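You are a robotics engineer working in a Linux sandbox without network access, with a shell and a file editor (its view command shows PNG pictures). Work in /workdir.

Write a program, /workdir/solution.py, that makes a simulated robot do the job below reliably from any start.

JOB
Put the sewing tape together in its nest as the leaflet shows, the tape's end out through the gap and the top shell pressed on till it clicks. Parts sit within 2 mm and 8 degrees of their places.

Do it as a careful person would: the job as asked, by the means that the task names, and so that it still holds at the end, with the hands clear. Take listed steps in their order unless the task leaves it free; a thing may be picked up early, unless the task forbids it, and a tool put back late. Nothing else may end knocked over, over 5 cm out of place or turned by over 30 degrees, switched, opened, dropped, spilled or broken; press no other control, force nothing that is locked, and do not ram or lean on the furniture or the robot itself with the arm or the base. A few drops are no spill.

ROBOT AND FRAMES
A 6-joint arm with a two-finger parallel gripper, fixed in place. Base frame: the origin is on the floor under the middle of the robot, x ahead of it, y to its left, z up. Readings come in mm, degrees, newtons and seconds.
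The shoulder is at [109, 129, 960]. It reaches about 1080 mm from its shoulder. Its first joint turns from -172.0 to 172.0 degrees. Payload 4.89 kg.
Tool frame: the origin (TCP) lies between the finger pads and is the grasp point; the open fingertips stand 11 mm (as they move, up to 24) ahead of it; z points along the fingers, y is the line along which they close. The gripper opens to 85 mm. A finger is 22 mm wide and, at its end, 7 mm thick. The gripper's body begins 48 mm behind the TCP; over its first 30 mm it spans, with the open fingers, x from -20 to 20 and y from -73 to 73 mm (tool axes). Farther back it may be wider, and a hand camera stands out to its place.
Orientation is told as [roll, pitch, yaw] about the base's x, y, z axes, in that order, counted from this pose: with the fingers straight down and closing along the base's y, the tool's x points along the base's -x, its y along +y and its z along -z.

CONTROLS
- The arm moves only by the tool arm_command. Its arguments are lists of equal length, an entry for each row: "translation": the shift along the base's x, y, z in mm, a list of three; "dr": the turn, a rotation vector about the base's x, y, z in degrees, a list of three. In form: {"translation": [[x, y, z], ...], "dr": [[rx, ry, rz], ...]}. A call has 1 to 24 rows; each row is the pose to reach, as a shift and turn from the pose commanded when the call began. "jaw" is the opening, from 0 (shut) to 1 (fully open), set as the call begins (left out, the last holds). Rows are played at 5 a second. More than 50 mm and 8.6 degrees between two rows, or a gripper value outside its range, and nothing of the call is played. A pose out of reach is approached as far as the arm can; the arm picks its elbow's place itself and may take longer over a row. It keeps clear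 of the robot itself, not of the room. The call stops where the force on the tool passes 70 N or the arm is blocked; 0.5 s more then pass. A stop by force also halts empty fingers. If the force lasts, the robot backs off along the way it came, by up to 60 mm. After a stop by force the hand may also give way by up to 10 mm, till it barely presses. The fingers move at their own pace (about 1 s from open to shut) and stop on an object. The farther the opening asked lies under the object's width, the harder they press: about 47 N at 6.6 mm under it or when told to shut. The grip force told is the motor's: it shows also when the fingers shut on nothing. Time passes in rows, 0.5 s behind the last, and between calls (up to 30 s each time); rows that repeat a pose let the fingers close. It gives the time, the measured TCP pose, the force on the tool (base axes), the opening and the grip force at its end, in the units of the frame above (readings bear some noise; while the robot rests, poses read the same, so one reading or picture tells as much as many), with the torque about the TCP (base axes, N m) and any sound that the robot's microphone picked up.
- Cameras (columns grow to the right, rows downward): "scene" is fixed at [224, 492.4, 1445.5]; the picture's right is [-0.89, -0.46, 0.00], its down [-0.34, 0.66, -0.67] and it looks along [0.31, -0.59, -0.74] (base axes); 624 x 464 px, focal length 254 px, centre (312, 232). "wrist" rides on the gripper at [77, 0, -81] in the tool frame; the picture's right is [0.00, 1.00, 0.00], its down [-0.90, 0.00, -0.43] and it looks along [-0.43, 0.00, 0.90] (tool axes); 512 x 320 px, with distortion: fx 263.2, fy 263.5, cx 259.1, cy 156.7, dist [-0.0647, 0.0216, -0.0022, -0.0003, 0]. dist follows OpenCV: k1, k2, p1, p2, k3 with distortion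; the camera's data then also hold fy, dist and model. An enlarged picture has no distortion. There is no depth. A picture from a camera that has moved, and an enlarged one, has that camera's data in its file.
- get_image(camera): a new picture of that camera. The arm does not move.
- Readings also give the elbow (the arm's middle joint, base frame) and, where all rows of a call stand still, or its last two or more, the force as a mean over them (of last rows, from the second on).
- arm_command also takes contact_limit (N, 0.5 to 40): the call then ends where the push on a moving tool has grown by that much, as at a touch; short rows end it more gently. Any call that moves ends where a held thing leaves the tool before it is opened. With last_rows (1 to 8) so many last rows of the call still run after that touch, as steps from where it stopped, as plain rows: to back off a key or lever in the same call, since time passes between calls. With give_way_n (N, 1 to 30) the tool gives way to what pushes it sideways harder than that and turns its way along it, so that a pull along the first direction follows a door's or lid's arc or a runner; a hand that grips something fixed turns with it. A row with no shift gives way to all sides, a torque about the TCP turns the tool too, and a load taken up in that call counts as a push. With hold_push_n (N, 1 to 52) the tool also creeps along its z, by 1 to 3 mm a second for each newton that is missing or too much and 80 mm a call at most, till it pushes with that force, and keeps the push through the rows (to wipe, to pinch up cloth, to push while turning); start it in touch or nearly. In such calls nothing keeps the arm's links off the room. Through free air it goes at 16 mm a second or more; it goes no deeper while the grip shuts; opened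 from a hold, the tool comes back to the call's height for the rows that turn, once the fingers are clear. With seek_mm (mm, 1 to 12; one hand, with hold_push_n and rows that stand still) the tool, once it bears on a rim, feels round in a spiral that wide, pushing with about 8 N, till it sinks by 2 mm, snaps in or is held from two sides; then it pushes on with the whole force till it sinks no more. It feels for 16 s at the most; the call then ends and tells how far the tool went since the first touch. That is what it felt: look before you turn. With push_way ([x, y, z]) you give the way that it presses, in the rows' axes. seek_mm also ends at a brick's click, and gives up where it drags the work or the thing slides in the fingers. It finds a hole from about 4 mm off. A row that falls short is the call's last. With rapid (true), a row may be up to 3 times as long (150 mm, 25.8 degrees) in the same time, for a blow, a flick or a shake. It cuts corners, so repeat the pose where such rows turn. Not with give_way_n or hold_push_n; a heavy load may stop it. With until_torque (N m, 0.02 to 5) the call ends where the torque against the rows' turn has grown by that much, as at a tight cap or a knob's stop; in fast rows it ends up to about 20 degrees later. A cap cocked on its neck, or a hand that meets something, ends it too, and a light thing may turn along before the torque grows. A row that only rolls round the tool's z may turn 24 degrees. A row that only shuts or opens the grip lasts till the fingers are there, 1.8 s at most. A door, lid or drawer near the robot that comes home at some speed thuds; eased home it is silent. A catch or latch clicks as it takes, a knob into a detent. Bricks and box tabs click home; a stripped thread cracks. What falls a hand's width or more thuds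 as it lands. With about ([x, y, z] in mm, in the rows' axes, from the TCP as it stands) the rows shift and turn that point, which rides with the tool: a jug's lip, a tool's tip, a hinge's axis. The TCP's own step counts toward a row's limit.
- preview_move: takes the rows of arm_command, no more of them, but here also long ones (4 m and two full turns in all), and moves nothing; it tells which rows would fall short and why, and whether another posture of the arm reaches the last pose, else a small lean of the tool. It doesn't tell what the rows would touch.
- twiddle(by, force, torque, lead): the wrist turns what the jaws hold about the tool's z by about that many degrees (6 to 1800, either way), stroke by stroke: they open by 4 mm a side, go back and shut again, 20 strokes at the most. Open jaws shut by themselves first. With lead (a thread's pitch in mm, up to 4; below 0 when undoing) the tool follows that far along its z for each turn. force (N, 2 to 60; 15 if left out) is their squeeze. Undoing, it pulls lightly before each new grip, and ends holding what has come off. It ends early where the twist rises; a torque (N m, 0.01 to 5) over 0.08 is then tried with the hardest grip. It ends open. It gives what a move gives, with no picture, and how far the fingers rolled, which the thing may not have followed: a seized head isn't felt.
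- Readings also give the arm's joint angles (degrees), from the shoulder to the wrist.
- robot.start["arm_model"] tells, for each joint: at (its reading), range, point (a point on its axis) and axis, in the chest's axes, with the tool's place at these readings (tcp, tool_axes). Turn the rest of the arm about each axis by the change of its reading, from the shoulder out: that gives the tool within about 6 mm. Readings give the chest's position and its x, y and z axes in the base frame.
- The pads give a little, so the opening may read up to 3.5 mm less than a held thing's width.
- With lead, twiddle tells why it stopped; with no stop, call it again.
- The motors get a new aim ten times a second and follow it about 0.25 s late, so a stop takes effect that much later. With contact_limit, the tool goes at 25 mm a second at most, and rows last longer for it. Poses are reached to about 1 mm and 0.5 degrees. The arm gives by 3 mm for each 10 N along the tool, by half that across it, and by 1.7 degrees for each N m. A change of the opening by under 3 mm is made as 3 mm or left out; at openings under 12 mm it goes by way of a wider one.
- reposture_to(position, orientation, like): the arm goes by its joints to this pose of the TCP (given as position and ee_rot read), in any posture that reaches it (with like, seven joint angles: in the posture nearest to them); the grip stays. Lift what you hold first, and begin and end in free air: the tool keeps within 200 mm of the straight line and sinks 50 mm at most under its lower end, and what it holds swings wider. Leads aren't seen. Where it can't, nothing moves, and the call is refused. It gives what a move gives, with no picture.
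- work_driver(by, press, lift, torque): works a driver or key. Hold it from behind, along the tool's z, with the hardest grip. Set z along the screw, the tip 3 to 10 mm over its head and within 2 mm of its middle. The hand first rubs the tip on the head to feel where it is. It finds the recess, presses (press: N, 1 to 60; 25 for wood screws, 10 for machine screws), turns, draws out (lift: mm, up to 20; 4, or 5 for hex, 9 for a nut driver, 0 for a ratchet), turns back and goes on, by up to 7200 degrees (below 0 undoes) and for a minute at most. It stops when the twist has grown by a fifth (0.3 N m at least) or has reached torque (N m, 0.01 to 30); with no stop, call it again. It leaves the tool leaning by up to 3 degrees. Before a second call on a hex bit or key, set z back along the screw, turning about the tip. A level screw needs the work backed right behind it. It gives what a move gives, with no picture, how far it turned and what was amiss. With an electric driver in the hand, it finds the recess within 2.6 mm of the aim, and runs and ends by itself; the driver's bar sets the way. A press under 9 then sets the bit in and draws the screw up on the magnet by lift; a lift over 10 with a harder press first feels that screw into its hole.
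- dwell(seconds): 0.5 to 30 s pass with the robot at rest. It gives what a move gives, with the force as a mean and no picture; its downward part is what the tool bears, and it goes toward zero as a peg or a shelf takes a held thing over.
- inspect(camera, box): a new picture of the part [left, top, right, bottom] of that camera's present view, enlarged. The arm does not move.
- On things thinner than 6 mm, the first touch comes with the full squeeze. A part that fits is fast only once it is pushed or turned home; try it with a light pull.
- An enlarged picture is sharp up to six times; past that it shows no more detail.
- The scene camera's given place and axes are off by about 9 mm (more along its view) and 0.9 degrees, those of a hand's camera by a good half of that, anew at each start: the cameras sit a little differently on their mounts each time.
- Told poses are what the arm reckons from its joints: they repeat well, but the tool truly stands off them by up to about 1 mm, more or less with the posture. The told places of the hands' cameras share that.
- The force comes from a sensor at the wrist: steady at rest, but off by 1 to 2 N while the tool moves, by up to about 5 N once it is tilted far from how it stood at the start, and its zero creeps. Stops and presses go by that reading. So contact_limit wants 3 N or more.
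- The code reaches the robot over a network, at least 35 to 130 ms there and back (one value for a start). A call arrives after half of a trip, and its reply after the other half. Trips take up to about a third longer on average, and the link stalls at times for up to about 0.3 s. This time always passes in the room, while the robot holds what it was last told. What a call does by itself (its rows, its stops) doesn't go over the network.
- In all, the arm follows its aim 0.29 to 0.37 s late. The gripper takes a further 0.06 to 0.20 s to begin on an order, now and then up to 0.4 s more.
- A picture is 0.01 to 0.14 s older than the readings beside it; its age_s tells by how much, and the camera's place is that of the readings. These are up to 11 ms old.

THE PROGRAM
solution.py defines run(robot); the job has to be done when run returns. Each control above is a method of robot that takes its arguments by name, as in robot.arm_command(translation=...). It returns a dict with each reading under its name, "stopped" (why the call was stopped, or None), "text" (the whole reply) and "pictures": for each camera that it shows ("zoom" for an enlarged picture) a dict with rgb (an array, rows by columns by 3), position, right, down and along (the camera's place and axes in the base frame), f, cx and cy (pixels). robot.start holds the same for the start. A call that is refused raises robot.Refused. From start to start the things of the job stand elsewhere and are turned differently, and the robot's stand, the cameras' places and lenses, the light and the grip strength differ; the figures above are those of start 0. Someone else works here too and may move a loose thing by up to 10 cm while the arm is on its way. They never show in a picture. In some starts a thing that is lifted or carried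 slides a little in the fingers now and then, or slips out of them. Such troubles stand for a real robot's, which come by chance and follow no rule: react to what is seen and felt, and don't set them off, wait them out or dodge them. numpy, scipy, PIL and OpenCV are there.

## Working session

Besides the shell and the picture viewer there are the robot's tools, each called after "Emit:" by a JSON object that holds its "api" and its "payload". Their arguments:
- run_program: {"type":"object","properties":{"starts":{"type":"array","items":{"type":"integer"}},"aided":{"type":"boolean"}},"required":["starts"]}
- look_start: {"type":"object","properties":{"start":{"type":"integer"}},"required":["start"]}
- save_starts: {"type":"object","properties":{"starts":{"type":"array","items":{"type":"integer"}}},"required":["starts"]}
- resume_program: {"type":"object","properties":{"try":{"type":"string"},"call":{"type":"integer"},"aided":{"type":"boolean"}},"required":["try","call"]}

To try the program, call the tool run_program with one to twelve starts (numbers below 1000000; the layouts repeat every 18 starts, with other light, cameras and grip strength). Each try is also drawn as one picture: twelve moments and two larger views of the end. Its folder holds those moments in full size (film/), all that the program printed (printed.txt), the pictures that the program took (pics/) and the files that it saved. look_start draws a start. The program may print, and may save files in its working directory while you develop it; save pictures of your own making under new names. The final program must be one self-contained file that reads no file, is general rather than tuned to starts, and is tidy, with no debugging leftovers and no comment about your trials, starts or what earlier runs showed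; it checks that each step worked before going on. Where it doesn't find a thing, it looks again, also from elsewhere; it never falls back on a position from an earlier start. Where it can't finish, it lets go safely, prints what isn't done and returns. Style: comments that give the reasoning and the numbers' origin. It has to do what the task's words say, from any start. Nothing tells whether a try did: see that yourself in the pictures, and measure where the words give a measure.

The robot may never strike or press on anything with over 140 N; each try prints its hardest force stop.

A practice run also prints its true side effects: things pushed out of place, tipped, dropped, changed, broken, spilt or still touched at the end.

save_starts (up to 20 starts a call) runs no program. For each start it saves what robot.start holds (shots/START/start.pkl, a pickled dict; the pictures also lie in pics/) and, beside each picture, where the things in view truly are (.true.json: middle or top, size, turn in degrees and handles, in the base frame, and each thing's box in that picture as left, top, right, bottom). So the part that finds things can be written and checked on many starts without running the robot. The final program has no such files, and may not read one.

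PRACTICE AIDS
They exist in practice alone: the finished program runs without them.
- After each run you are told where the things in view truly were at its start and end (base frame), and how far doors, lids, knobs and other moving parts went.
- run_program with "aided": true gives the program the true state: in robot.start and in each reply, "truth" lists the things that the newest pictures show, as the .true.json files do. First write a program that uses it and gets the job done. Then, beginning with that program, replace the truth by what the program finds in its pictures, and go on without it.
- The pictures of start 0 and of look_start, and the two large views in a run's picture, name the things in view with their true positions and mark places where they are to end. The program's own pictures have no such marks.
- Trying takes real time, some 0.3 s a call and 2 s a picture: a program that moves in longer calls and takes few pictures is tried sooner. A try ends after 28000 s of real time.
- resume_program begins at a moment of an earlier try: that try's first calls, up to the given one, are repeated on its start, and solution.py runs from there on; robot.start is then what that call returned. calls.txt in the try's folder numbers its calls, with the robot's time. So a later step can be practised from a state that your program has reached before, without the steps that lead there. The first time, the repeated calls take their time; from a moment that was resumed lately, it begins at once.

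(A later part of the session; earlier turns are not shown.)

Emit:
{"api": "run_program", "payload": {"starts": [86,87,88,89,90,91,92,93,94]}}

```text
start 86: the program ran to its end; ended at 529 s after 298 calls; force stops 0; side effects: none; picture: runs/061_start86/film.png
truly, at the start (base frame, mm): lower tape shell middle [701.0, 27.0, 740.0], turned 111.0 degrees; spring drum middle [569.0, 122.0, 734.0], turned -97.0 degrees; tape spool middle [587.0, 259.0, 737.0], turned -9.0 degrees; rewind button middle [568.0, 6.0, 735.0], turned 97.0 degrees; top tape shell middle [669.0, 274.0, 738.0], turned 23.0 degrees; sewing tape leaflet middle [684.0, 431.0, 863.0], turned -1.0 degrees; door lever middle [189.0, 672.0, 1021.0], turned to -0.0 degrees (shut 0.0, open 40.0); light switch rocker middle [550.0, 633.0, 1193.0], turned to 7.0 degrees (shut -7.0, open 7.0)
truly, at the end (base frame, mm): lower tape shell middle [710.0, 174.0, 752.0], turned 1.0 degrees; tape spool middle [710.0, 163.0, 751.0], turned 1.0 degrees; rewind button middle [710.0, 170.0, 765.0], turned 68.0 degrees; top tape shell middle [710.0, 170.0, 757.0], turned 0.0 degrees; small parts board middle [900.0, 152.0, 741.0], turned 11.0 degrees; sewing tape leaflet middle [684.0, 431.0, 863.0], turned -1.0 degrees; press ram middle [1127.0, 227.0, 797.0], turned 0.0 degrees
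truly, parts that move: door lever turns from 0 (shut) to 40 (open) degrees: -0 at the start, -0 to -0 on the way, -0 at the end; light switch rocker turns from -7 (shut) to 7 (open) degrees: 7 at the start, 7 to 7 on the way, 7 at the end
The sewing tape is put together and its top shell is pressed home.

start 87: the program ran to its end; ended at 703 s after 379 calls; force stops 0; side effects: none; picture: runs/061_start87/film.png
truly, at the start (base frame, mm): lower tape shell middle [666.0, 141.0, 740.0], turned 127.0 degrees; tape spool middle [555.0, 168.0, 737.0], turned 122.0 degrees; top tape shell middle [439.0, 274.0, 738.0], turned 3.0 degrees; door lever middle [139.0, 772.0, 1021.0], turned to -0.0 degrees (shut 0.0, open 40.0); light switch rocker middle [500.0, 733.0, 1193.0], turned to 7.0 degrees (shut -7.0, open 7.0)
truly, at the end (base frame, mm): lower tape shell middle [660.0, 274.0, 752.0], turned -1.0 degrees; tape spool middle [660.0, 263.0, 751.0], turned -1.0 degrees; rewind button middle [660.0, 271.0, 765.0], turned -163.0 degrees; top tape shell middle [660.0, 270.0, 757.0], turned 0.0 degrees; small parts board middle [829.0, 256.0, 741.0], turned 9.0 degrees; sewing tape leaflet middle [751.0, 512.0, 863.0], turned -5.0 degrees; press ram middle [1077.0, 327.0, 797.0], turned 0.0 degrees
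truly, parts that move: door lever turns from 0 (shut) to 40 (open) degrees: -0 at the start, -0 to -0 on the way, -0 at the end; light switch rocker turns from -7 (shut) to 7 (open) degrees: 7 at the start, 7 to 7 on the way, 7 at the end
the spring drum slipped out of the fingers; trying again
the button spring slipped out of the fingers; trying again
the button spring is no longer where it was; trying again
The sewing tape is put together and its top shell is pressed home.

start 88: the program ran to its end; ended at 546 s after 301 calls; force stops 0; side effects: none; picture: runs/061_start88/film.png
truly, at the start (base frame, mm): lower tape shell middle [595.0, 102.0, 740.0], turned -142.0 degrees; spring drum middle [703.0, 361.0, 734.0], turned -151.0 degrees; tape spool middle [493.0, 263.0, 737.0], turned 160.0 degrees; brake ring middle [894.0, 265.0, 751.0], turned -4.0 degrees; button spring middle [751.0, 363.0, 733.0], turned -82.0 degrees; rewind button middle [791.0, 360.0, 735.0], turned 169.0 degrees; top tape shell middle [686.0, 140.0, 738.0], turned -8.0 degrees; small parts board middle [867.0, 239.0, 741.0], turned -4.0 degrees
truly, at the end (base frame, mm): lower tape shell middle [710.0, 274.0, 752.0], turned 0.0 degrees; tape spool middle [710.0, 262.0, 751.0], turned 0.0 degrees; rewind button middle [711.0, 270.0, 765.0], turned -130.0 degrees; top tape shell middle [710.0, 270.0, 757.0], turned 0.0 degrees; small parts board middle [867.0, 239.0, 741.0], turned -4.0 degrees; sewing tape leaflet middle [688.0, 538.0, 863.0], turned 8.0 degrees; press ram middle [1127.0, 327.0, 797.0], turned 0.0 degrees; eyelet die middle [1127.0, 265.0, 754.0], turned 0.0 degrees
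The sewing tape is put together and its top shell is pressed home.

start 89: the program ran to its end; ended at 627 s after 352 calls; force stops 0; side effects: none; picture: runs/061_start89/film.png
truly, at the start (base frame, mm): lower tape shell middle [646.0, 11.0, 740.0], turned -172.0 degrees; spring drum middle [964.0, 15.0, 734.0], turned 130.0 degrees; tape spool middle [792.0, 10.0, 737.0], turned 156.0 degrees; top tape shell middle [576.0, 180.0, 738.0], turned -138.0 degrees
truly, at the end (base frame, mm): lower tape shell middle [710.0, 123.0, 752.0], turned 0.0 degrees; tape spool middle [711.0, 112.0, 751.0], turned -1.0 degrees; rewind button middle [710.0, 119.0, 765.0], turned 32.0 degrees; top tape shell middle [710.0, 120.0, 757.0], turned -2.0 degrees; small parts board middle [887.0, 137.0, 741.0], turned -15.0 degrees; sewing tape leaflet middle [661.0, 408.0, 863.0], turned 9.0 degrees; press ram middle [1127.0, 177.0, 797.0], turned 0.0 degrees
truly, parts that move: light switch rocker turns from -7 (shut) to 7 (open) degrees: 7 at the start, 7 to 7 on the way, 7 at the end; door lever turns from 0 (shut) to 40 (open) degrees: -0 at the start, -0 to -0 on the way, -0 at the end
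the spool is no longer where it was; trying again
the spool slipped out of the fingers; trying again
The sewing tape is put together and its top shell is pressed home.

start 90: the program ran to its end; ended at 540 s after 301 calls; force stops 0; side effects: none; picture: runs/061_start90/film.png
truly, at the start (base frame, mm): lower tape shell middle [594.0, 137.0, 740.0], turned 180.0 degrees; spring drum middle [545.0, 367.0, 734.0], turned 76.0 degrees; tape spool middle [491.0, 222.0, 737.0], turned -20.0 degrees; brake ring middle [853.0, 294.0, 751.0], turned -5.0 degrees; rewind button middle [726.0, 97.0, 735.0], turned 55.0 degrees; top tape shell middle [488.0, 117.0, 738.0], turned 122.0 degrees; sewing tape leaflet middle [601.0, 536.0, 863.0], turned -4.0 degrees; small parts board middle [826.0, 268.0, 741.0], turned -5.0 degrees
truly, at the end (base frame, mm): lower tape shell middle [661.0, 274.0, 752.0], turned 0.0 degrees; tape spool middle [661.0, 262.0, 751.0], turned 0.0 degrees; rewind button middle [661.0, 270.0, 765.0], turned 113.0 degrees; top tape shell middle [661.0, 270.0, 757.0], turned 0.0 degrees; small parts board middle [826.0, 268.0, 741.0], turned -5.0 degrees; sewing tape leaflet middle [601.0, 536.0, 863.0], turned -4.0 degrees; press ram middle [1077.0, 327.0, 797.0], turned 0.0 degrees
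The sewing tape is put together and its top shell is pressed home.

start 91: the program ran to its end; ended at 853 s after 513 calls; force stops 0; side effects: none; picture: runs/061_start91/film.png
truly, at the start (base frame, mm): lower tape shell middle [660.0, 48.0, 740.0], turned -105.0 degrees; tape spool middle [525.0, 178.0, 737.0], turned -96.0 degrees; rewind button middle [515.0, 108.0, 735.0], turned 54.0 degrees; top tape shell middle [611.0, 285.0, 738.0], turned -80.0 degrees; door lever middle [189.0, 672.0, 1021.0], turned to -0.0 degrees (shut 0.0, open 40.0); light switch rocker middle [550.0, 633.0, 1193.0], turned to 7.0 degrees (shut -7.0, open 7.0)
truly, at the end (base frame, mm): lower tape shell middle [711.0, 174.0, 752.0], turned 0.0 degrees; tape spool middle [711.0, 162.0, 751.0], turned 0.0 degrees; rewind button middle [711.0, 170.0, 765.0], turned 85.0 degrees; top tape shell middle [711.0, 170.0, 757.0], turned 0.0 degrees; small parts board middle [892.0, 90.0, 741.0], turned 34.0 degrees; sewing tape leaflet middle [767.0, 439.0, 863.0], turned 1.0 degrees; press ram middle [1127.0, 227.0, 797.0], turned 0.0 degrees
truly, parts that move: door lever turns from 0 (shut) to 40 (open) degrees: -0 at the start, -0 to -0 on the way, -0 at the end; light switch rocker turns from -7 (shut) to 7 (open) degrees: 7 at the start, 7 to 7 on the way, 7 at the end
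the lower shell slipped out of the fingers; trying again
the fingers met something beside the lower shell; trying again
the lower shell slipped out of the fingers; trying again
the spool slipped out of the fingers; trying again
the spool slipped out of the fingers; trying again
The sewing tape is put together and its top shell is pressed home.

start 92: the program ran to its end; ended at 586 s after 313 calls; force stops 0; side effects: none; picture: runs/061_start92/film.png
truly, at the start (base frame, mm): lower tape shell middle [758.0, 9.0, 740.0], turned 180.0 degrees; spring drum middle [767.0, 257.0, 734.0], turned 31.0 degrees; tape spool middle [598.0, 229.0, 737.0], turned -109.0 degrees; brake ring middle [906.0, 253.0, 751.0], turned 11.0 degrees; rewind button middle [1052.0, 158.0, 735.0], turned 137.0 degrees; top tape shell middle [590.0, 86.0, 738.0], turned 176.0 degrees; sewing tape leaflet middle [808.0, 437.0, 863.0], turned -9.0 degrees
truly, at the end (base frame, mm): lower tape shell middle [761.0, 174.0, 752.0], turned 0.0 degrees; tape spool middle [760.0, 162.0, 751.0], turned 2.0 degrees; rewind button middle [761.0, 170.0, 765.0], turned 137.0 degrees; top tape shell middle [761.0, 170.0, 757.0], turned 1.0 degrees; small parts board middle [887.0, 221.0, 741.0], turned 11.0 degrees; sewing tape leaflet middle [808.0, 437.0, 863.0], turned -9.0 degrees; press ram middle [1177.0, 227.0, 797.0], turned 0.0 degrees
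The sewing tape is put together and its top shell is pressed home.

start 93: the program ran to its end; ended at 676 s after 383 calls; force stops 0; side effects: none; picture: runs/061_start93/film.png
truly, at the start (base frame, mm): lower tape shell middle [469.0, 361.0, 740.0], turned -141.0 degrees; spring drum middle [650.0, 370.0, 734.0], turned 165.0 degrees; tape spool middle [507.0, 188.0, 737.0], turned 16.0 degrees; brake ring middle [836.0, 273.0, 751.0], turned -14.0 degrees; rewind button middle [675.0, 345.0, 735.0], turned 53.0 degrees; top tape shell middle [649.0, 148.0, 738.0], turned 135.0 degrees
truly, at the end (base frame, mm): lower tape shell middle [660.0, 274.0, 752.0], turned 0.0 degrees; tape spool middle [660.0, 262.0, 751.0], turned -1.0 degrees; rewind button middle [661.0, 270.0, 765.0], turned 77.0 degrees; top tape shell middle [660.0, 270.0, 757.0], turned 0.0 degrees; small parts board middle [805.0, 251.0, 741.0], turned -14.0 degrees; sewing tape leaflet middle [605.0, 533.0, 863.0], turned -4.0 degrees; press ram middle [1077.0, 327.0, 797.0], turned 0.0 degrees
the spool slipped out of the fingers; trying again
the rewind button slipped out of the fingers; trying again
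the top shell slipped out of the fingers; trying again
The sewing tape is put together and its top shell is pressed home.

start 94: the program ran to its end; ended at 561 s after 333 calls; force stops 0; side effects: none; picture: runs/061_start94/film.png
truly, at the start (base frame, mm): lower tape shell middle [862.0, 87.0, 740.0], turned 132.0 degrees; tape spool middle [622.0, 270.0, 737.0], turned 116.0 degrees; top tape shell middle [726.0, 314.0, 738.0], turned -68.0 degrees; door lever middle [339.0, 722.0, 1021.0], turned to -0.0 degrees (shut 0.0, open 40.0)
truly, at the end (base frame, mm): lower tape shell middle [861.0, 223.0, 752.0], turned 0.0 degrees; tape spool middle [861.0, 212.0, 751.0], turned -3.0 degrees; rewind button middle [861.0, 220.0, 765.0], turned -159.0 degrees; top tape shell middle [861.0, 220.0, 757.0], turned 0.0 degrees; small parts board middle [1054.0, 196.0, 741.0], turned 21.0 degrees; sewing tape leaflet middle [841.0, 501.0, 863.0], turned -10.0 degrees; press ram middle [1277.0, 276.0, 797.0], turned 0.0 degrees
truly, parts that move: door lever turns from 0 (shut) to 40 (open) degrees: -0 at the start, -0 to -0 on the way, -0 at the end
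the brake ring slipped out of the fingers; trying again
The sewing tape is put together and its top shell is pressed home.
```

View /workdir/runs/061_start91/film.png

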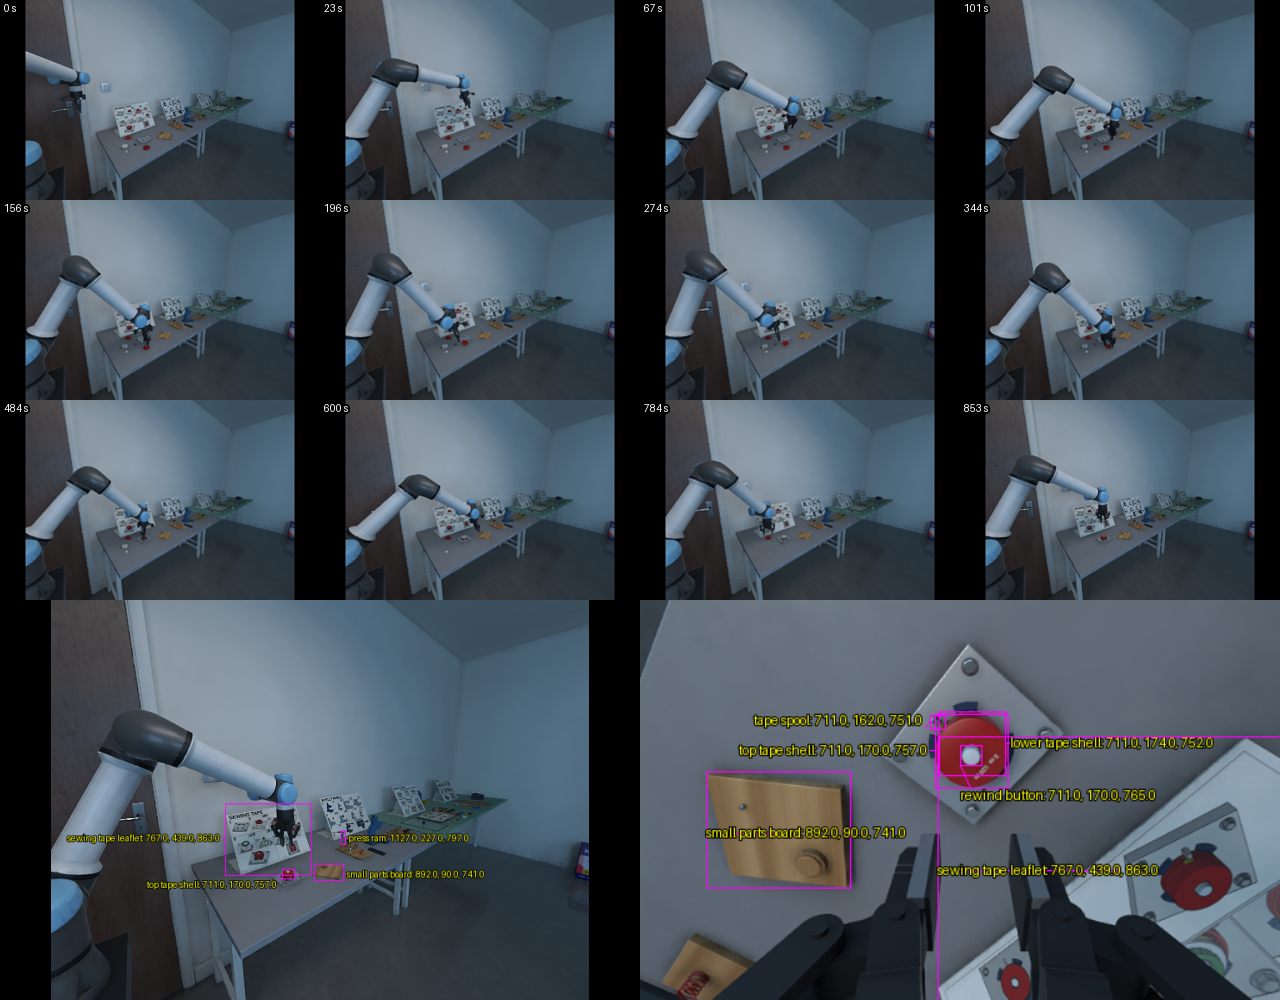

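Emit:
{"api": "run_program", "payload": {"starts": [95,96,97,98,99,100,101,102,103]}}

```text
start 95: the program ran to its end; ended at 538 s after 300 calls; force stops 0; side effects: none; picture: runs/062_start95/film.png
truly, at the start (base frame, mm): lower tape shell middle [574.0, 227.0, 740.0], turned 167.0 degrees; spring drum middle [465.0, 251.0, 734.0], turned -37.0 degrees; tape spool middle [694.0, 166.0, 737.0], turned 67.0 degrees; brake ring middle [883.0, 322.0, 751.0], turned 0.0 degrees; rewind button middle [771.0, 222.0, 735.0], turned -108.0 degrees; top tape shell middle [477.0, 414.0, 738.0], turned -143.0 degrees
truly, at the end (base frame, mm): lower tape shell middle [660.0, 323.0, 752.0], turned 0.0 degrees; tape spool middle [661.0, 312.0, 751.0], turned -1.0 degrees; rewind button middle [661.0, 320.0, 765.0], turned -63.0 degrees; top tape shell middle [660.0, 319.0, 757.0], turned -1.0 degrees; small parts board middle [858.0, 294.0, 741.0], turned 0.0 degrees; sewing tape leaflet middle [658.0, 584.0, 863.0], turned 3.0 degrees; press ram middle [1077.0, 377.0, 797.0], turned 0.0 degrees
The sewing tape is put together and its top shell is pressed home.

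start 96: the program ran to its end; ended at 1123 s after 821 calls; force stops 0; side effects: none; picture: runs/062_start96/film.png
truly, at the start (base frame, mm): lower tape shell middle [573.0, 120.0, 740.0], turned 97.0 degrees; spring drum middle [593.0, 321.0, 734.0], turned 99.0 degrees; tape spool middle [574.0, 256.0, 737.0], turned 116.0 degrees; brake ring middle [974.0, 332.0, 751.0], turned -12.0 degrees; button spring middle [675.0, 255.0, 733.0], turned 166.0 degrees; rewind button middle [869.0, 171.0, 735.0], turned 26.0 degrees; top tape shell middle [762.0, 182.0, 738.0], turned -102.0 degrees; sewing tape leaflet middle [730.0, 535.0, 863.0], turned -10.0 degrees
truly, at the end (base frame, mm): lower tape shell middle [760.0, 273.0, 752.0], turned 0.0 degrees; tape spool middle [760.0, 262.0, 751.0], turned -1.0 degrees; brake ring middle [942.0, 319.0, 744.0], turned -8.0 degrees; button spring middle [675.0, 255.0, 733.0], turned 166.0 degrees; top tape shell middle [762.0, 182.0, 738.0], turned -102.0 degrees; small parts board middle [944.0, 309.0, 741.0], turned -12.0 degrees; press ram middle [1177.0, 327.0, 797.0], turned 0.0 degrees; eyelet die middle [1177.0, 265.0, 754.0], turned 0.0 degrees; return spring middle [1205.0, 205.0, 755.0], turned 0.0 degrees; tooling rack middle [1205.0, 265.0, 752.0], turned 0.0 degrees; sewing tape leaflet middle [730.0, 535.0, 863.0], turned -10.0 degrees; die shoe middle [1310.0, 176.0, 735.0], turned 0.0 degrees
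ing; trying again
there is no room to grip the brake ring; trying again
there is no room to grip the brake ring; trying again
there is no room to grip the brake ring; trying again
there is no room to grip the brake ring; trying again
there is no room to grip the brake ring; trying again
there is no room to grip the brake ring; trying again
there is no room to grip the brake ring; trying again
there is no room to grip the brake ring; trying again
there is no room to grip the brake ring; trying again
there is no room to grip the brake ring; trying again
there is no room to grip the brake ring; trying again
there is no room to grip the brake ring; trying again
there is no room to grip the brake ring; trying again
there is no room to grip the brake ring; trying again
there is no room to grip the brake ring; trying again
there is no room to grip the brake ring; trying again
there is no room to grip the brake ring; trying again
there is no room to grip the brake ring; trying again
there is no room to grip the brake ring; trying again
there is no room to grip the brake ring; trying again
there is no room to grip the brake ring; trying again
there is no room to grip the brake ring; trying again
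there is no room to grip the brake ring; trying again
there is no room to grip the brake ring; trying again
there is no room to grip the brake ring; trying again
there is no room to grip the brake ring; trying again
there is no room to grip the brake ring; trying again
there is no room to grip the brake ring; trying again
there is no room to grip the brake ring; trying again
there is no room to grip the brake ring; trying again
there is no room to grip the brake ring; trying again
there is no room to grip the brake ring; trying again
there is no room to grip the brake ring; trying again
there is no room to grip the brake ring; trying again
there is no room to grip the brake ring; trying again
there is no room to grip the brake ring; trying again
there is no room to grip the brake ring; trying again
there is no room to grip the brake ring; trying again
there is no room to grip the brake ring; trying again
there is no room to grip the brake ring; trying again
there is no room to grip the brake ring; trying again
there is no room to grip the brake ring; trying again
there is no room to grip the brake ring; trying again
there is no room to grip the brake ring; trying again
Stopped: fitting the parts did not work. Not fitted: brake ring, button spring, rewind button, top shell.

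start 97: the program ran to its end; ended at 842 s after 492 calls; force stops 0; side effects: none; picture: runs/062_start97/film.png
truly, at the start (base frame, mm): lower tape shell middle [757.0, 64.0, 740.0], turned 128.0 degrees; spring drum middle [939.0, 290.0, 734.0], turned 62.0 degrees; tape spool middle [660.0, 116.0, 737.0], turned -41.0 degrees; brake ring middle [992.0, 186.0, 751.0], turned 27.0 degrees; rewind button middle [843.0, 111.0, 747.0], turned -83.0 degrees; top tape shell middle [851.0, 78.0, 738.0], turned -46.0 degrees
truly, at the end (base frame, mm): lower tape shell middle [810.0, 224.0, 752.0], turned 1.0 degrees; tape spool middle [810.0, 212.0, 751.0], turned 2.0 degrees; rewind button middle [810.0, 220.0, 765.0], turned -40.0 degrees; top tape shell middle [810.0, 220.0, 757.0], turned 0.0 degrees; small parts board middle [982.0, 150.0, 741.0], turned 27.0 degrees; sewing tape leaflet middle [773.0, 469.0, 863.0], turned 6.0 degrees; press ram middle [1227.0, 277.0, 797.0], turned 0.0 degrees
the brake ring slipped out of the fingers; trying again
the button spring is no longer where it was; trying again
The sewing tape is put together and its top shell is pressed home.

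start 98: the program ran to its end; ended at 555 s after 297 calls; force stops 0; side effects: none; picture: runs/062_start98/film.png
truly, at the start (base frame, mm): lower tape shell middle [773.0, 77.0, 740.0], turned -114.0 degrees; spring drum middle [770.0, 307.0, 734.0], turned 178.0 degrees; tape spool middle [581.0, 176.0, 737.0], turned -68.0 degrees; rewind button middle [851.0, 122.0, 735.0], turned 138.0 degrees; top tape shell middle [710.0, 267.0, 738.0], turned -6.0 degrees
truly, at the end (base frame, mm): lower tape shell middle [811.0, 224.0, 752.0], turned 0.0 degrees; tape spool middle [811.0, 212.0, 751.0], turned -1.0 degrees; rewind button middle [810.0, 220.0, 765.0], turned -144.0 degrees; top tape shell middle [811.0, 220.0, 757.0], turned 0.0 degrees; small parts board middle [947.0, 163.0, 741.0], turned 0.0 degrees; sewing tape leaflet middle [817.0, 493.0, 863.0], turned 11.0 degrees; press ram middle [1227.0, 277.0, 797.0], turned 0.0 degrees; eyelet die middle [1227.0, 215.0, 754.0], turned 0.0 degrees
The sewing tape is put together and its top shell is pressed home.

start 99: the program ran to its end; ended at 784 s after 453 calls; force stops 0; side effects: none; picture: runs/062_start99/film.png
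truly, at the start (base frame, mm): lower tape shell middle [806.0, 97.0, 740.0], turned -140.0 degrees; tape spool middle [759.0, 325.0, 737.0], turned 175.0 degrees; brake ring middle [967.0, 306.0, 751.0], turned 18.0 degrees; top tape shell middle [678.0, 335.0, 738.0], turned 24.0 degrees
truly, at the end (base frame, mm): lower tape shell middle [760.0, 224.0, 752.0], turned 0.0 degrees; tape spool middle [760.0, 213.0, 751.0], turned 0.0 degrees; rewind button middle [760.0, 220.0, 765.0], turned 48.0 degrees; top tape shell middle [760.0, 220.0, 757.0], turned 0.0 degrees; small parts board middle [953.0, 272.0, 741.0], turned 18.0 degrees; sewing tape leaflet middle [721.0, 500.0, 863.0], turned 5.0 degrees; press ram middle [1177.0, 277.0, 797.0], turned 0.0 degrees
the fingers did not close on the brake ring; trying again
The sewing tape is put together and its top shell is pressed home.

start 100: the program ran to its end; ended at 701 s after 388 calls; force stops 0; side effects: none; picture: runs/062_start100/film.png
truly, at the start (base frame, mm): lower tape shell middle [618.0, 8.0, 740.0], turned 141.0 degrees; spring drum middle [708.0, 10.0, 734.0], turned -84.0 degrees; tape spool middle [692.0, 104.0, 737.0], turned -24.0 degrees; brake ring middle [996.0, 188.0, 751.0], turned 10.0 degrees; top tape shell middle [714.0, 210.0, 738.0], turned -176.0 degrees; door lever middle [289.0, 622.0, 1021.0], turned to -0.0 degrees (shut 0.0, open 40.0); light switch rocker middle [650.0, 583.0, 1193.0], turned to 7.0 degrees (shut -7.0, open 7.0); door middle [0.0, 622.0, 999.0], turned to 0.0 degrees (shut 0.0, open 100.0)
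truly, at the end (base frame, mm): lower tape shell middle [810.0, 123.0, 752.0], turned 1.0 degrees; tape spool middle [810.0, 113.0, 751.0], turned 2.0 degrees; rewind button middle [810.0, 120.0, 765.0], turned -117.0 degrees; top tape shell middle [810.0, 120.0, 757.0], turned 0.0 degrees; small parts board middle [977.0, 156.0, 741.0], turned 10.0 degrees; sewing tape leaflet middle [898.0, 402.0, 863.0], turned -4.0 degrees; press ram middle [1227.0, 177.0, 797.0], turned 0.0 degrees; eyelet die middle [1227.0, 115.0, 754.0], turned 0.0 degrees
truly, parts that move: door lever turns from 0 (shut) to 40 (open) degrees: -0 at the start, -0 to -0 on the way, -0 at the end; light switch rocker turns from -7 (shut) to 7 (open) degrees: 7 at the start, 7 to 7 on the way, 7 at the end; door turns from 0 (shut) to 100 (open) degrees: 0 at the start, 0 to 0 on the way, 0 at the end
the spring drum has slid in the fingers; trying again
the brake ring slipped out of the fingers; trying again
the button spring is no longer where it was; trying again
The sewing tape is put together and its top shell is pressed home.

start 101: the program ran to its end; ended at 918 s after 562 calls; force stops 0; side effects: none; picture: runs/062_start101/film.png
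truly, at the start (base frame, mm): lower tape shell middle [488.0, 75.0, 740.0], turned -164.0 degrees; spring drum middle [962.0, 272.0, 734.0], turned 64.0 degrees; tape spool middle [633.0, 132.0, 737.0], turned 28.0 degrees; brake ring middle [939.0, 57.0, 751.0], turned -4.0 degrees; rewind button middle [842.0, 190.0, 735.0], turned 70.0 degrees; top tape shell middle [650.0, -4.0, 738.0], turned -62.0 degrees; sewing tape leaflet middle [689.0, 393.0, 863.0], turned -7.0 degrees; small parts board middle [912.0, 31.0, 741.0], turned -4.0 degrees
truly, at the end (base frame, mm): lower tape shell middle [761.0, 124.0, 752.0], turned 0.0 degrees; tape spool middle [761.0, 113.0, 751.0], turned 1.0 degrees; rewind button middle [761.0, 120.0, 765.0], turned 113.0 degrees; top tape shell middle [761.0, 120.0, 757.0], turned 1.0 degrees; small parts board middle [912.0, 31.0, 741.0], turned -4.0 degrees; sewing tape leaflet middle [689.0, 393.0, 863.0], turned -7.0 degrees; press ram middle [1177.0, 177.0, 797.0], turned 0.0 degrees
truly, parts that move: door lever turns from 0 (shut) to 40 (open) degrees: -0 at the start, -0 to -0 on the way, -0 at the end; light switch rocker turns from -7 (shut) to 7 (open) degrees: 7 at the start, 7 to 7 on the way, 7 at the end
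The sewing tape is put together and its top shell is pressed home.

start 102: the program ran to its end; ended at 1075 s after 743 calls; force stops 0; side effects: none; picture: runs/062_start102/film.png
truly, at the start (base frame, mm): lower tape shell middle [940.0, 103.0, 740.0], turned 0.0 degrees; spring drum middle [647.0, 93.0, 734.0], turned 87.0 degrees; tape spool middle [616.0, 230.0, 737.0], turned -90.0 degrees; brake ring middle [1019.0, 248.0, 751.0], turned 8.0 degrees; rewind button middle [1014.0, 108.0, 735.0], turned -88.0 degrees; top tape shell middle [716.0, 76.0, 738.0], turned -159.0 degrees
truly, at the end (base frame, mm): lower tape shell middle [811.0, 173.0, 752.0], turned 0.0 degrees; tape spool middle [810.0, 162.0, 751.0], turned 3.0 degrees; brake ring middle [810.0, 170.0, 757.0], turned 9.0 degrees; rewind button middle [809.0, 171.0, 765.0], turned 48.0 degrees; top tape shell middle [716.0, 76.0, 738.0], turned -159.0 degrees; small parts board middle [998.0, 217.0, 741.0], turned 8.0 degrees; sewing tape leaflet middle [772.0, 456.0, 863.0], turned 3.0 degrees; press ram middle [1227.0, 227.0, 797.0], turned 0.0 degrees
truly, parts that move: door lever turns from 0 (shut) to 40 (open) degrees: -0 at the start, -0 to -0 on the way, -0 at the end; light switch rocker turns from -7 (shut) to 7 (open) degrees: 7 at the start, 7 to 7 on the way, 7 at the end
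the spring drum is no longer where it was; trying again
Stopped: the rewind button is nowhere to be seen. Not fitted: rewind button, top shell.

start 103: the program ran to its end; ended at 844 s after 494 calls; force stops 1, the hardest at 70 N; side effects: none; picture: runs/062_start103/film.png
truly, at the start (base frame, mm): lower tape shell middle [687.0, 371.0, 740.0], turned 32.0 degrees; tape spool middle [458.0, 270.0, 737.0], turned -2.0 degrees; top tape shell middle [755.0, 170.0, 738.0], turned -56.0 degrees; door lever middle [139.0, 772.0, 1021.0], turned to -0.0 degrees (shut 0.0, open 40.0); light switch rocker middle [500.0, 733.0, 1193.0], turned to 7.0 degrees (shut -7.0, open 7.0); door middle [-150.0, 772.0, 999.0], turned to 0.0 degrees (shut 0.0, open 100.0)
truly, at the end (base frame, mm): lower tape shell middle [661.0, 274.0, 752.0], turned 1.0 degrees; tape spool middle [661.0, 262.0, 751.0], turned 0.0 degrees; rewind button middle [661.0, 270.0, 765.0], turned -143.0 degrees; top tape shell middle [661.0, 270.0, 757.0], turned 1.0 degrees; small parts board middle [835.0, 326.0, 741.0], turned -36.0 degrees; sewing tape leaflet middle [668.0, 549.0, 863.0], turned -7.0 degrees; press ram middle [1077.0, 327.0, 797.0], turned 0.0 degrees
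truly, parts that move: door lever turns from 0 (shut) to 40 (open) degrees: -0 at the start, -0 to -0 on the way, -0 at the end; light switch rocker turns from -7 (shut) to 7 (open) degrees: 7 at the start, 7 to 7 on the way, 7 at the end; door turns from 0 (shut) to 100 (open) degrees: 0 at the start, 0 to 0 on the way, 0 at the end
the arm stopped: stopped in row 3: the force on the tool passed its limit at 70 N (the readings are from after the stop); the commanded pose is now the measured one; trying again
The sewing tape is put together and its top shell is pressed home.
```

```bash
cd /workdir; uniq -c runs/062_start96/printed.txt; cat dev/cut.py; cat dev/hook.py; cat dev/main.py; cat /tmp/w/show.py; ls runs/062_start96 ; ls runs/062_start96/pics | wc -l
```

```text
      1 the spool slipped out of the fingers; trying again
      1 the brake ring slipped out of the fingers; trying again
     72 there is no room to grip the brake ring; trying again
      1 Stopped: fitting the parts did not work. Not fitted: brake ring, button spring, rewind button, top shell.
#!/usr/bin/env python3
# cut.py run first last [filter-out regex]: log lines between two call numbers
import sys,re
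r,a,b=sys.argv[1],int(sys.argv[2]),int(sys.argv[3]); n=0
for l in open(f'/workdir/runs/{r}/log.txt'):
    m=re.match(r'\s*\[?(\d+)[\] ]',l)
    if m: n=int(m.group(1))
    if a<=n<=b and not re.search(r'feel_height|looks_seated|state'+('|'+sys.argv[4] if len(sys.argv)>4 else ''),l):
        l=re.sub(r"\(.\| true., ",'T',l.strip()); l=re.sub(r't=\S+ ','',l); l=l.replace("{'contact_limit': ",'{cl ').replace('stopped in row','stop').replace('the force on the tool changed b','touch')
        print(l[:175])


# ======== development hook ========
import pickle, time, traceback
np.set_printoptions(precision=2, suppress=True, linewidth=200)
TN={'lower shell':'lower tape shell','spring drum':'spring drum','spool':'tape spool','brake ring':'brake ring','button spring':'button spring','rewind button':'rewind button','top shell':'top tape shell'}
SPY=[None]
def log(*a): open('log.txt','a').write(' '.join(str(round(x,2) if isinstance(x,float) else x) for x in a)+'\n')
class Spy:
    def __init__(s,r):
        s.r=r; s.start=r.start; s.Refused=r.Refused; s.T={}; s.n=0; s.cnt=0; s.upd(r.start); SPY[0]=s
    def upd(s,o):
        for t in o.get('truth',[]): s.T[t['name']]=t
    def __getattr__(s,k):
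        f=getattr(s.r,k)
        def g(**kw):
            o=f(**kw); s.upd(o); s.n+=1
            if 'position' in o and k!='dwell' and k!='inspect':
                extra={a:(round(b,3) if isinstance(b,float) else b) for a,b in kw.items() if a not in('translation','dr')}
                log(f"      {s.n} t={o['time']} rows={len(kw.get('dr',[]))} {extra or ''} -> {o['position']} {o['ee_rot']} F={o['ft_force']} gap={o['finger_gap']} g={o['finger_force']} {(o['stopped'] or '')[:50]} {o.get('heard','')}")
            return o
        return g
def vdict(view):
    d=dict(view.__dict__); d['rgb']=d['rgb'].astype('u1'); d['mask']=d['mask'].astype('f2'); return d
def fs(F): return '%s yaw %.1f slant %.1f'%(F[:3,3],heading(F[:3,0]),slant(F))
def note(tag,views,part,frame,share):
    s=SPY[0]; s.cnt+=1; t=s.T.get(TN.get(part.name)) if part else None
    log(f'[{s.n}] #{s.cnt} {tag} {part.name if part else ""}',fs(frame),'match %.2f'%share,('| true',t['centre'],t.get('foot_top_z'),t['yaw'],t['tilt']) if t else '')
    pickle.dump(dict(view=vdict(views[-1]),views=[vdict(v) for v in views[:-1]],tag=tag,part=part and part.name,frame=frame,share=share,truth=t),open(f'n{s.cnt:03d}.pkl','wb'))
def _byo(outline):
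    return next((p for p in STEPS if p.outline is outline),None)
_fit=fit
def fit(views,outline,frame,*a,**k):
    F,sh=_fit(views,outline,frame,*a,**k)
    import sys; who=sys._getframe(1).f_code.co_name
    if who=='match_in': who=sys._getframe(2).f_code.co_name.replace('<genexpr>','recognise')
    if who!='recognise': note(who,views,_byo(outline),F,sh)
    return F,sh
_rec=recognise
def recognise(views,outline,frames,*a,**k):
    F,sh=_rec(views,outline,frames,*a,**k); note('rec%d'%len(frames),views,_byo(outline),F,sh); return F,sh
def trace(cls,*names):
    for name in names:
        if not hasattr(cls,name): continue
        def mk(f,name):
            def g(self,*a,**k):
                log(f'[{SPY[0].n}] > {name}',*[x.name for x in a if isinstance(x,Part)])
                try: r=f(self,*a,**k)
                except Trouble as e: log(f'[{SPY[0].n}] ! {name}: {e}'); raise
                if isinstance(r,(float,bool)): log(f'[{SPY[0].n}] < {name}',r)
                return r
            return g
        setattr(cls,name,mk(getattr(cls,name),name))
def save_state(job):
    s=SPY[0]; b=dict(job.bench.__dict__); b['seated']=[p.name for p in b['seated']]; b['places']={p.name:f for p,f in b['places'].items()}
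    j={k:v for k,v in job.__dict__.items() if k not in('arm','eye','bench','held','overview')}
    pickle.dump(dict(bench=b,eye={k:v for k,v in job.eye.__dict__.items() if k not in('robot','arm')},job=j,held=job.held and job.held.name,aim=job.arm.aim,T=s.T,n=s.n,cnt=s.cnt),open(f'state_{s.n}.pkl','wb')); log('   state',s.n)
def load_state(robot,f,cls):
    import os
    d=pickle.load(open(f,'rb')); P={p.name:p for p in STEPS}; robot=Spy(robot)
    job=cls.__new__(cls); job.arm=Arm(robot); job.eye=Eye.__new__(Eye); job.eye.__dict__.update(d['eye'],robot=robot,arm=job.arm)
    job.bench=Bench(); job.bench.__dict__.update(d['bench']); job.bench.seated=[P[n] for n in d['bench']['seated']]; job.bench.places={P[n]:f for n,f in d['bench']['places'].items()}
    job.__dict__.update(d['job']); job.held=P.get(d['held']); job.arm.aim=d['aim']; robot.T=d['T']; robot.n=d['n']; robot.cnt=d['cnt']; job.overview=[]
    sv=os.path.dirname(f)+'/sv.pkl'
    if os.path.exists(sv):
        for x in pickle.load(open(sv,'rb'))['views']:
            v=View.__new__(View); v.__dict__.update(x); v.rgb=v.rgb.astype('f4'); v.mask=v.mask.astype('f4'); job.overview.append(v)
    return job
def save_survey(job): pickle.dump(dict(views=[vdict(v) for v in job.overview],T=SPY[0].T,nest=job.bench.nest,height=job.bench.height,wood=job.bench.wood,leaflet=job.bench.leaflet),open('sv.pkl','wb'))
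_run=run
trace(Job,'feel_height','calibrate','survey','find','pick','insert','sink','set_aside','put_down','move_aside','see_wedge','back_shell','push_button','rock_button','reach_down','feel_seated','press','close','see_hold','see_stack','confirm','roll_upright')
_adv=Job.advance
def advance(self):
    save_state(self); return _adv(self)
Job.advance=advance
_fb=Job.free_button
def free_button(self):
    save_state(self); return _fb(self)
Job.free_button=free_button
_ex=Job.explore
def explore(self):
    _ex(self); save_survey(self); save_state(self)
Job.explore=explore
_print=print
def print(*a): _print(f'[{SPY[0].n}]',*a); log(f'[{SPY[0].n}] PRINT',*a)
def run(robot):
    _run(Spy(robot))
    print('cpu %.0f'%time.process_time())
exec(open('/workdir/dev/load.py').read())
# show.py run:n run:n ...   (append ! to omit the overlay)
ims=[]
for a in sys.argv[1:]:
    r,n=a.split(':'); draw=not n.endswith('!'); n=int(n.rstrip('!'))
    v,d=load(glob.glob(f'/workdir/runs/*{r}/n{n:03d}.pkl')[-1] if not r[0].isdigit() else f'/workdir/runs/{r}/n{n:03d}.pkl'); p=PARTS.get(d['part'],TOP)
    v.rgb=v.rgb*np.where(np.isnan(v.mask),.6,1)[...,None]*min(2.2,230/np.percentile(v.rgb,99.5))
    ims.append(label(crop(v,p,d["frame"],int(__import__("os").environ.get("N",300)),draw=draw and d['part'] is not None,h=max(p.span/2,15)),f"{a[-8:]} {d['tag']} {d['share']:.2f}"))
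save('/workdir/pics/v1.png',tile(ims,min(len(ims),int(__import__("os").environ.get("C",4)))))
calls.txt
film
film.png
pics
printed.txt
solution.py
520
```

View /workdir/runs/062_start96/film.png

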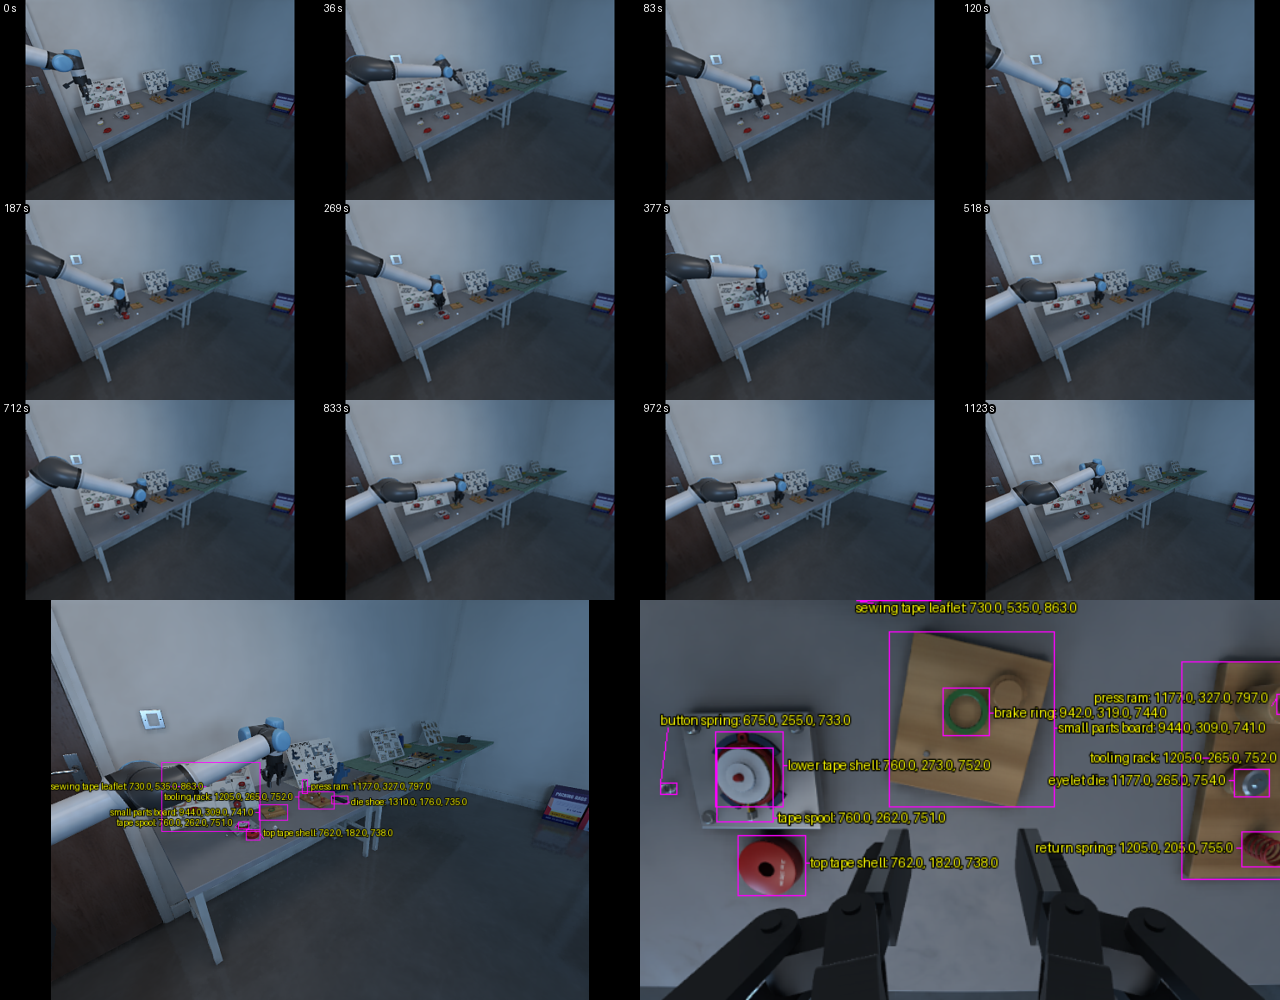

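```bash
cd /workdir && cat src/e_survey.py src/f_eye.py
```

```text
# ---------------------------------------------------------------- finding things on the bench

MAP_STEP = 2.0
MAP_XS, MAP_YS = np.arange(200, 1300, MAP_STEP), np.arange(-350, 750, MAP_STEP)


def bench_map(views, height):
    """The views joined to one picture from above, taken as lying at this height.
    Returns the points that it shows and their colours."""
    points = grid(MAP_XS, MAP_YS, height)
    colours = np.full(points.shape, np.nan, np.float32)
    best = np.full(points.shape[:2], np.inf)
    for view in views:
        seen = view.colours(points)
        off_centre = np.abs(view.project(points) * 2 / view.mask.shape[::-1] - 1).max(-1)
        better = (off_centre < best) & np.isfinite(seen[..., 0])
        colours[better], best[better] = seen[better], off_centre[better]
    return points, colours + 8


def find_leaflet(views, height):
    """The leaflet's pose, or None. Its lower edge is the only step from the bench to
    white paper that is 420 mm long."""
    points, colours = bench_map(views, height)
    light = np.log(colours.sum(-1))
    usual, half = np.nanmedian(light), LEAFLET_WIDTH / 2 / MAP_STEP
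    along = np.abs(np.arange(-half - 20, half + 21))
    kernel = np.where(along <= half, 1, -1)[None] / (2 * half)
    middle, offsets = points.mean((0, 1)), level_shifts(600, MAP_STEP).reshape(601, 601, 3)
    best, leaflet = 0.3, None
    for yaw in range(0, 360, 2):
        turned = transform(pose(middle) @ spin(yaw), offsets)
        image = sample(light, (turned - points[0, 0])[..., :2] / MAP_STEP)
        paper, ground = np.roll(image, -2, 0), np.roll(image, 2, 0)
        steps = np.tanh(np.nan_to_num(np.minimum(paper - ground, paper - usual)).clip(0) / 0.3)
        scores = smooth(cv2.filter2D(cv2.dilate(steps, np.ones((3, 1))), -1, kernel), 1.5)
        if scores.max() > best:
            best, foot = scores.max(), turned.reshape(-1, 3)[scores.argmax()]
            leaflet = pose(foot) @ spin(yaw) @ pose(turn=(LEAFLET_SLOPE, 0, 0))
    return leaflet


def find_nest(views, height):
    """The nest's pose, from its four dark blue arcs, or None."""
    kernels = {}
    for yaw in range(0, 360, 5):
        cells = np.round(transform(spin(yaw), NEST_ARC_TOPS) / MAP_STEP).astype(int) + 20
        kernel = np.zeros((41, 41), np.float32)
        kernel[cells[:, 1], cells[:, 0]] = 1
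        kernels[yaw] = kernel / kernel.sum() - 1 / kernel.size
    best, nest, wider = 0.35, None, np.ones((9, 9))
    for view in views:
        points, colours = bench_map([view], height + PLATE_HEIGHT + 3)
        x, y, width, length = cv2.boundingRect(np.isfinite(colours[..., 0]).astype(np.uint8))
        if min(width, length) < 41:
            continue
        points, colours = points[y:y + length, x:x + width], colours[y:y + length, x:x + width]
        red, _, blue = np.moveaxis(np.log(np.nan_to_num(colours, nan=100)), -1, 0)
        arcs = np.tanh(np.minimum(cv2.morphologyEx(blue - red, cv2.MORPH_TOPHAT, wider),
                                  cv2.morphologyEx(red, cv2.MORPH_BLACKHAT, wider)) / 0.3)
        for yaw, kernel in kernels.items():
            scores = cv2.filter2D(arcs, -1, kernel)
            if scores.max() > best:
                best, nest = scores.max(), pose(points.reshape(-1, 3)[scores.argmax()] - 3 * UP) @ spin(yaw)
    return nest


def find_wood(views, height, nest):
    """Points on the tops of the wooden things. The one next to the nest is the board
    with the ring's peg, 12 mm thick; others are racks with tools up to 125 mm high."""
    points, colours = bench_map(views, height + PLATE_HEIGHT / 2)
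    red, green, blue = np.moveaxis(colours / np.nanmedian(colours, (0, 1)), -1, 0)
    wood = ((red > 1.5 * blue) & (green > 1.25 * blue)).astype(np.uint8)
    contours, _ = cv2.findContours(cv2.morphologyEx(wood, cv2.MORPH_OPEN, np.ones((5, 5))),
                                   cv2.RETR_EXTERNAL, cv2.CHAIN_APPROX_SIMPLE)
    patches = []
    for hull in map(cv2.convexHull, contours):
        if cv2.contourArea(hull) * MAP_STEP ** 2 > 1500:
            inside = cv2.fillConvexPoly(np.zeros_like(wood), hull, 1) > 0
            patches.append(points[::2, ::2][inside[::2, ::2]] * (1, 1, 0))
    patches.sort(key=lambda patch: np.hypot(*(patch.mean(0) - nest[:3, 3])[:2]))
    return np.vstack([np.zeros((0, 3))] + [patch + UP * (height + (125 if rank else PLATE_HEIGHT))
                                           for rank, patch in enumerate(patches)])


def sightings(views, part, height):
    """Places where the views show something like a part, as (score, position, line of
    sight). Each view is searched in cells within which the part's outline looks alike."""
    step = float(np.clip(part.radius / 8, 0.7, 2.0))
    shifts = level_shifts(32, step)
    outlines = (part.outline, FAR_MARKS[part]) if part in FAR_MARKS else (part.outline,)
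    side = int(np.sqrt(len(shifts)))
    centres = grid(MAP_XS[::30], MAP_YS[::30], height).reshape(-1, 3)
    found = []
    for view in views:
        size = np.array(view.mask.shape[::-1])
        cells = centres[(np.abs(view.project(centres) - size / 2) < size / 2 + 40).all(1)]
        scorers = [scorer(view, outline.thinned(3), cells.mean(0), step) for outline in outlines]
        for centre in cells:
            table = np.mean([scores(pose(centre), shifts) for scores in scorers], 0).reshape(side, side)
            peaks = np.flatnonzero((table == cv2.dilate(table, np.ones((7, 7)))) & (table > 0.12))
            found += [(table.flat[peak], centre + shifts[peak], view.sight(centre + shifts[peak]))
                      for peak in peaks]
    return found


def specks(view, height):
    """Places where anything small stands out from the plain bench, whatever its attitude,
    as (score, position). Long edges, as of a patch of sun, also show 24 mm farther on."""
    points, scale = grid(MAP_XS, MAP_YS, height), view.focal / (view.camera[2, 3] - height)
    light = channel(smooth(view.rgb, 0.9), 'bright')
    detail = smooth(np.nan_to_num(np.abs(light - smooth(light, 2 * scale)) + view.mask), 3 * scale)
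    table = np.nan_to_num(sample(detail, view.project(points)))
    scores = table - cv2.dilate(table, cv2.circle(np.zeros((25, 25), np.uint8), (12, 12), 12, 1))
    peaks = (table == cv2.dilate(table, np.ones((9, 9)))) & (scores > 0.02)
    return list(zip(scores[peaks], points[peaks]))


# ---------------------------------------------------------------- the hand camera

class Eye:
    """The hand camera. error is its true pose in the frame that is told of it."""

    def __init__(self, robot, arm):
        self.robot, self.arm = robot, arm
        self.lens = robot.start['pictures']['wrist']
        self.mounts = [inverse(arm.tool) @ camera_frame(self.lens)]
        self.error = np.eye(4)
        self.doubt = 7.0    # how far the fingers may be from where a picture should show them

    @property
    def mount(self):
        """The camera's true pose in the tool frame; readings are averaged."""
        last = self.mounts[-1]
        changes = [inverse(last) @ m for m in self.mounts[1:] or self.mounts]
        mean = pose(np.mean([c[:3, 3] for c in changes], 0),
                    np.mean([rotation_vector(c) for c in changes], 0))
        return last @ mean @ self.error

    def zoom(self, point, size):
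        """An enlarged view, about size mm high, round a point."""
        arm, lens = self.arm, self.lens
        arm.rest()
        x, y, depth = transform(inverse(arm.tool @ self.mount), point)
        radius2 = (x * x + y * y) / depth ** 2
        focal = lens['f'] * (1 + lens['dist'][0] * radius2 + lens['dist'][1] * radius2 ** 2)
        full = np.array(lens['rgb'].shape[1::-1]) / 2
        # Past six times an enlargement shows nothing more.
        half = full * np.clip(size / 2 * focal / depth / full[1], 1 / 6, 1)
        middle = np.clip(np.array([x, y]) / depth * focal + (lens['cx'], lens['cy']), half, 2 * full - half)
        box = [int(round(edge)) for edge in np.r_[middle - half, middle + half]]
        picture = self.robot.inspect(camera='wrist', box=box)['pictures']['zoom']
        self.mounts.append(inverse(arm.tool) @ camera_frame(picture))
        view = View(picture, self.error)
        fingers = hand_boxes(arm.gap)[:6] + np.array([[-self.doubt], [self.doubt]])
        for corners in transform(arm.tool, box_corners(fingers)):
            view.hide(corners)
        return view

    def in_hand(self, point, size):
        """A view for measuring from the tool, free of the noise in the readings."""
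        view = self.zoom(point, size)
        view.camera = self.arm.tool @ self.mount
        return view

    def pose_for(self, point, yaw, lean, distance, ray=11.5):
        """The tool pose at which the camera sees the point from this distance, on
        a ray that is ray degrees off the tool's z: above the fingers in the picture."""
        tool = tool_pose(yaw, lean)
        sight = self.mount[:3, 3] + distance * transform(pitch(-ray), UP)
        return shifted(tool, point - transform(tool, sight))

    def calibrate(self, views, frames, top):
        """Find the camera's error and the nest's pose from views at several yaws.
        Turning shows the camera's level offset; the plate's height (top), which
        was felt, gives the rest. Returns the nest's pose and the misfit in mm."""
        edges = [find_edges(v, NEST_OUTLINE, f, 0.6) for v, f in zip(views, frames)]
        start = pose(np.r_[frames[-1][:2, 3], top]) @ spin(heading(frames[-1][:3, 0]))

        def nest(x):
            return shifted(start @ spin(x[8]), (x[6], x[7], 0))

        def errors(x):
            error = pose(x[:3], x[3:6])
            misses = [misfit(v, e, nest(x), v.told @ error) for v, e in zip(views, edges)]
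            return np.concatenate(misses) - x[9]

        # The unknowns: the camera's shift and turn, the nest's level shift and turn, and the
        # blur's margin. The mount is known to be off by about 5 mm and half a degree.
        x = least_squares(lambda x: np.r_[errors(x), x[:3] / 25, x[3:6] / 2.5], np.zeros(10),
                          loss='soft_l1', f_scale=0.3).x
        self.error, self.doubt = pose(x[:3], x[3:6]), 0.7
        return nest(x), float(np.median(np.abs(errors(x))))
```

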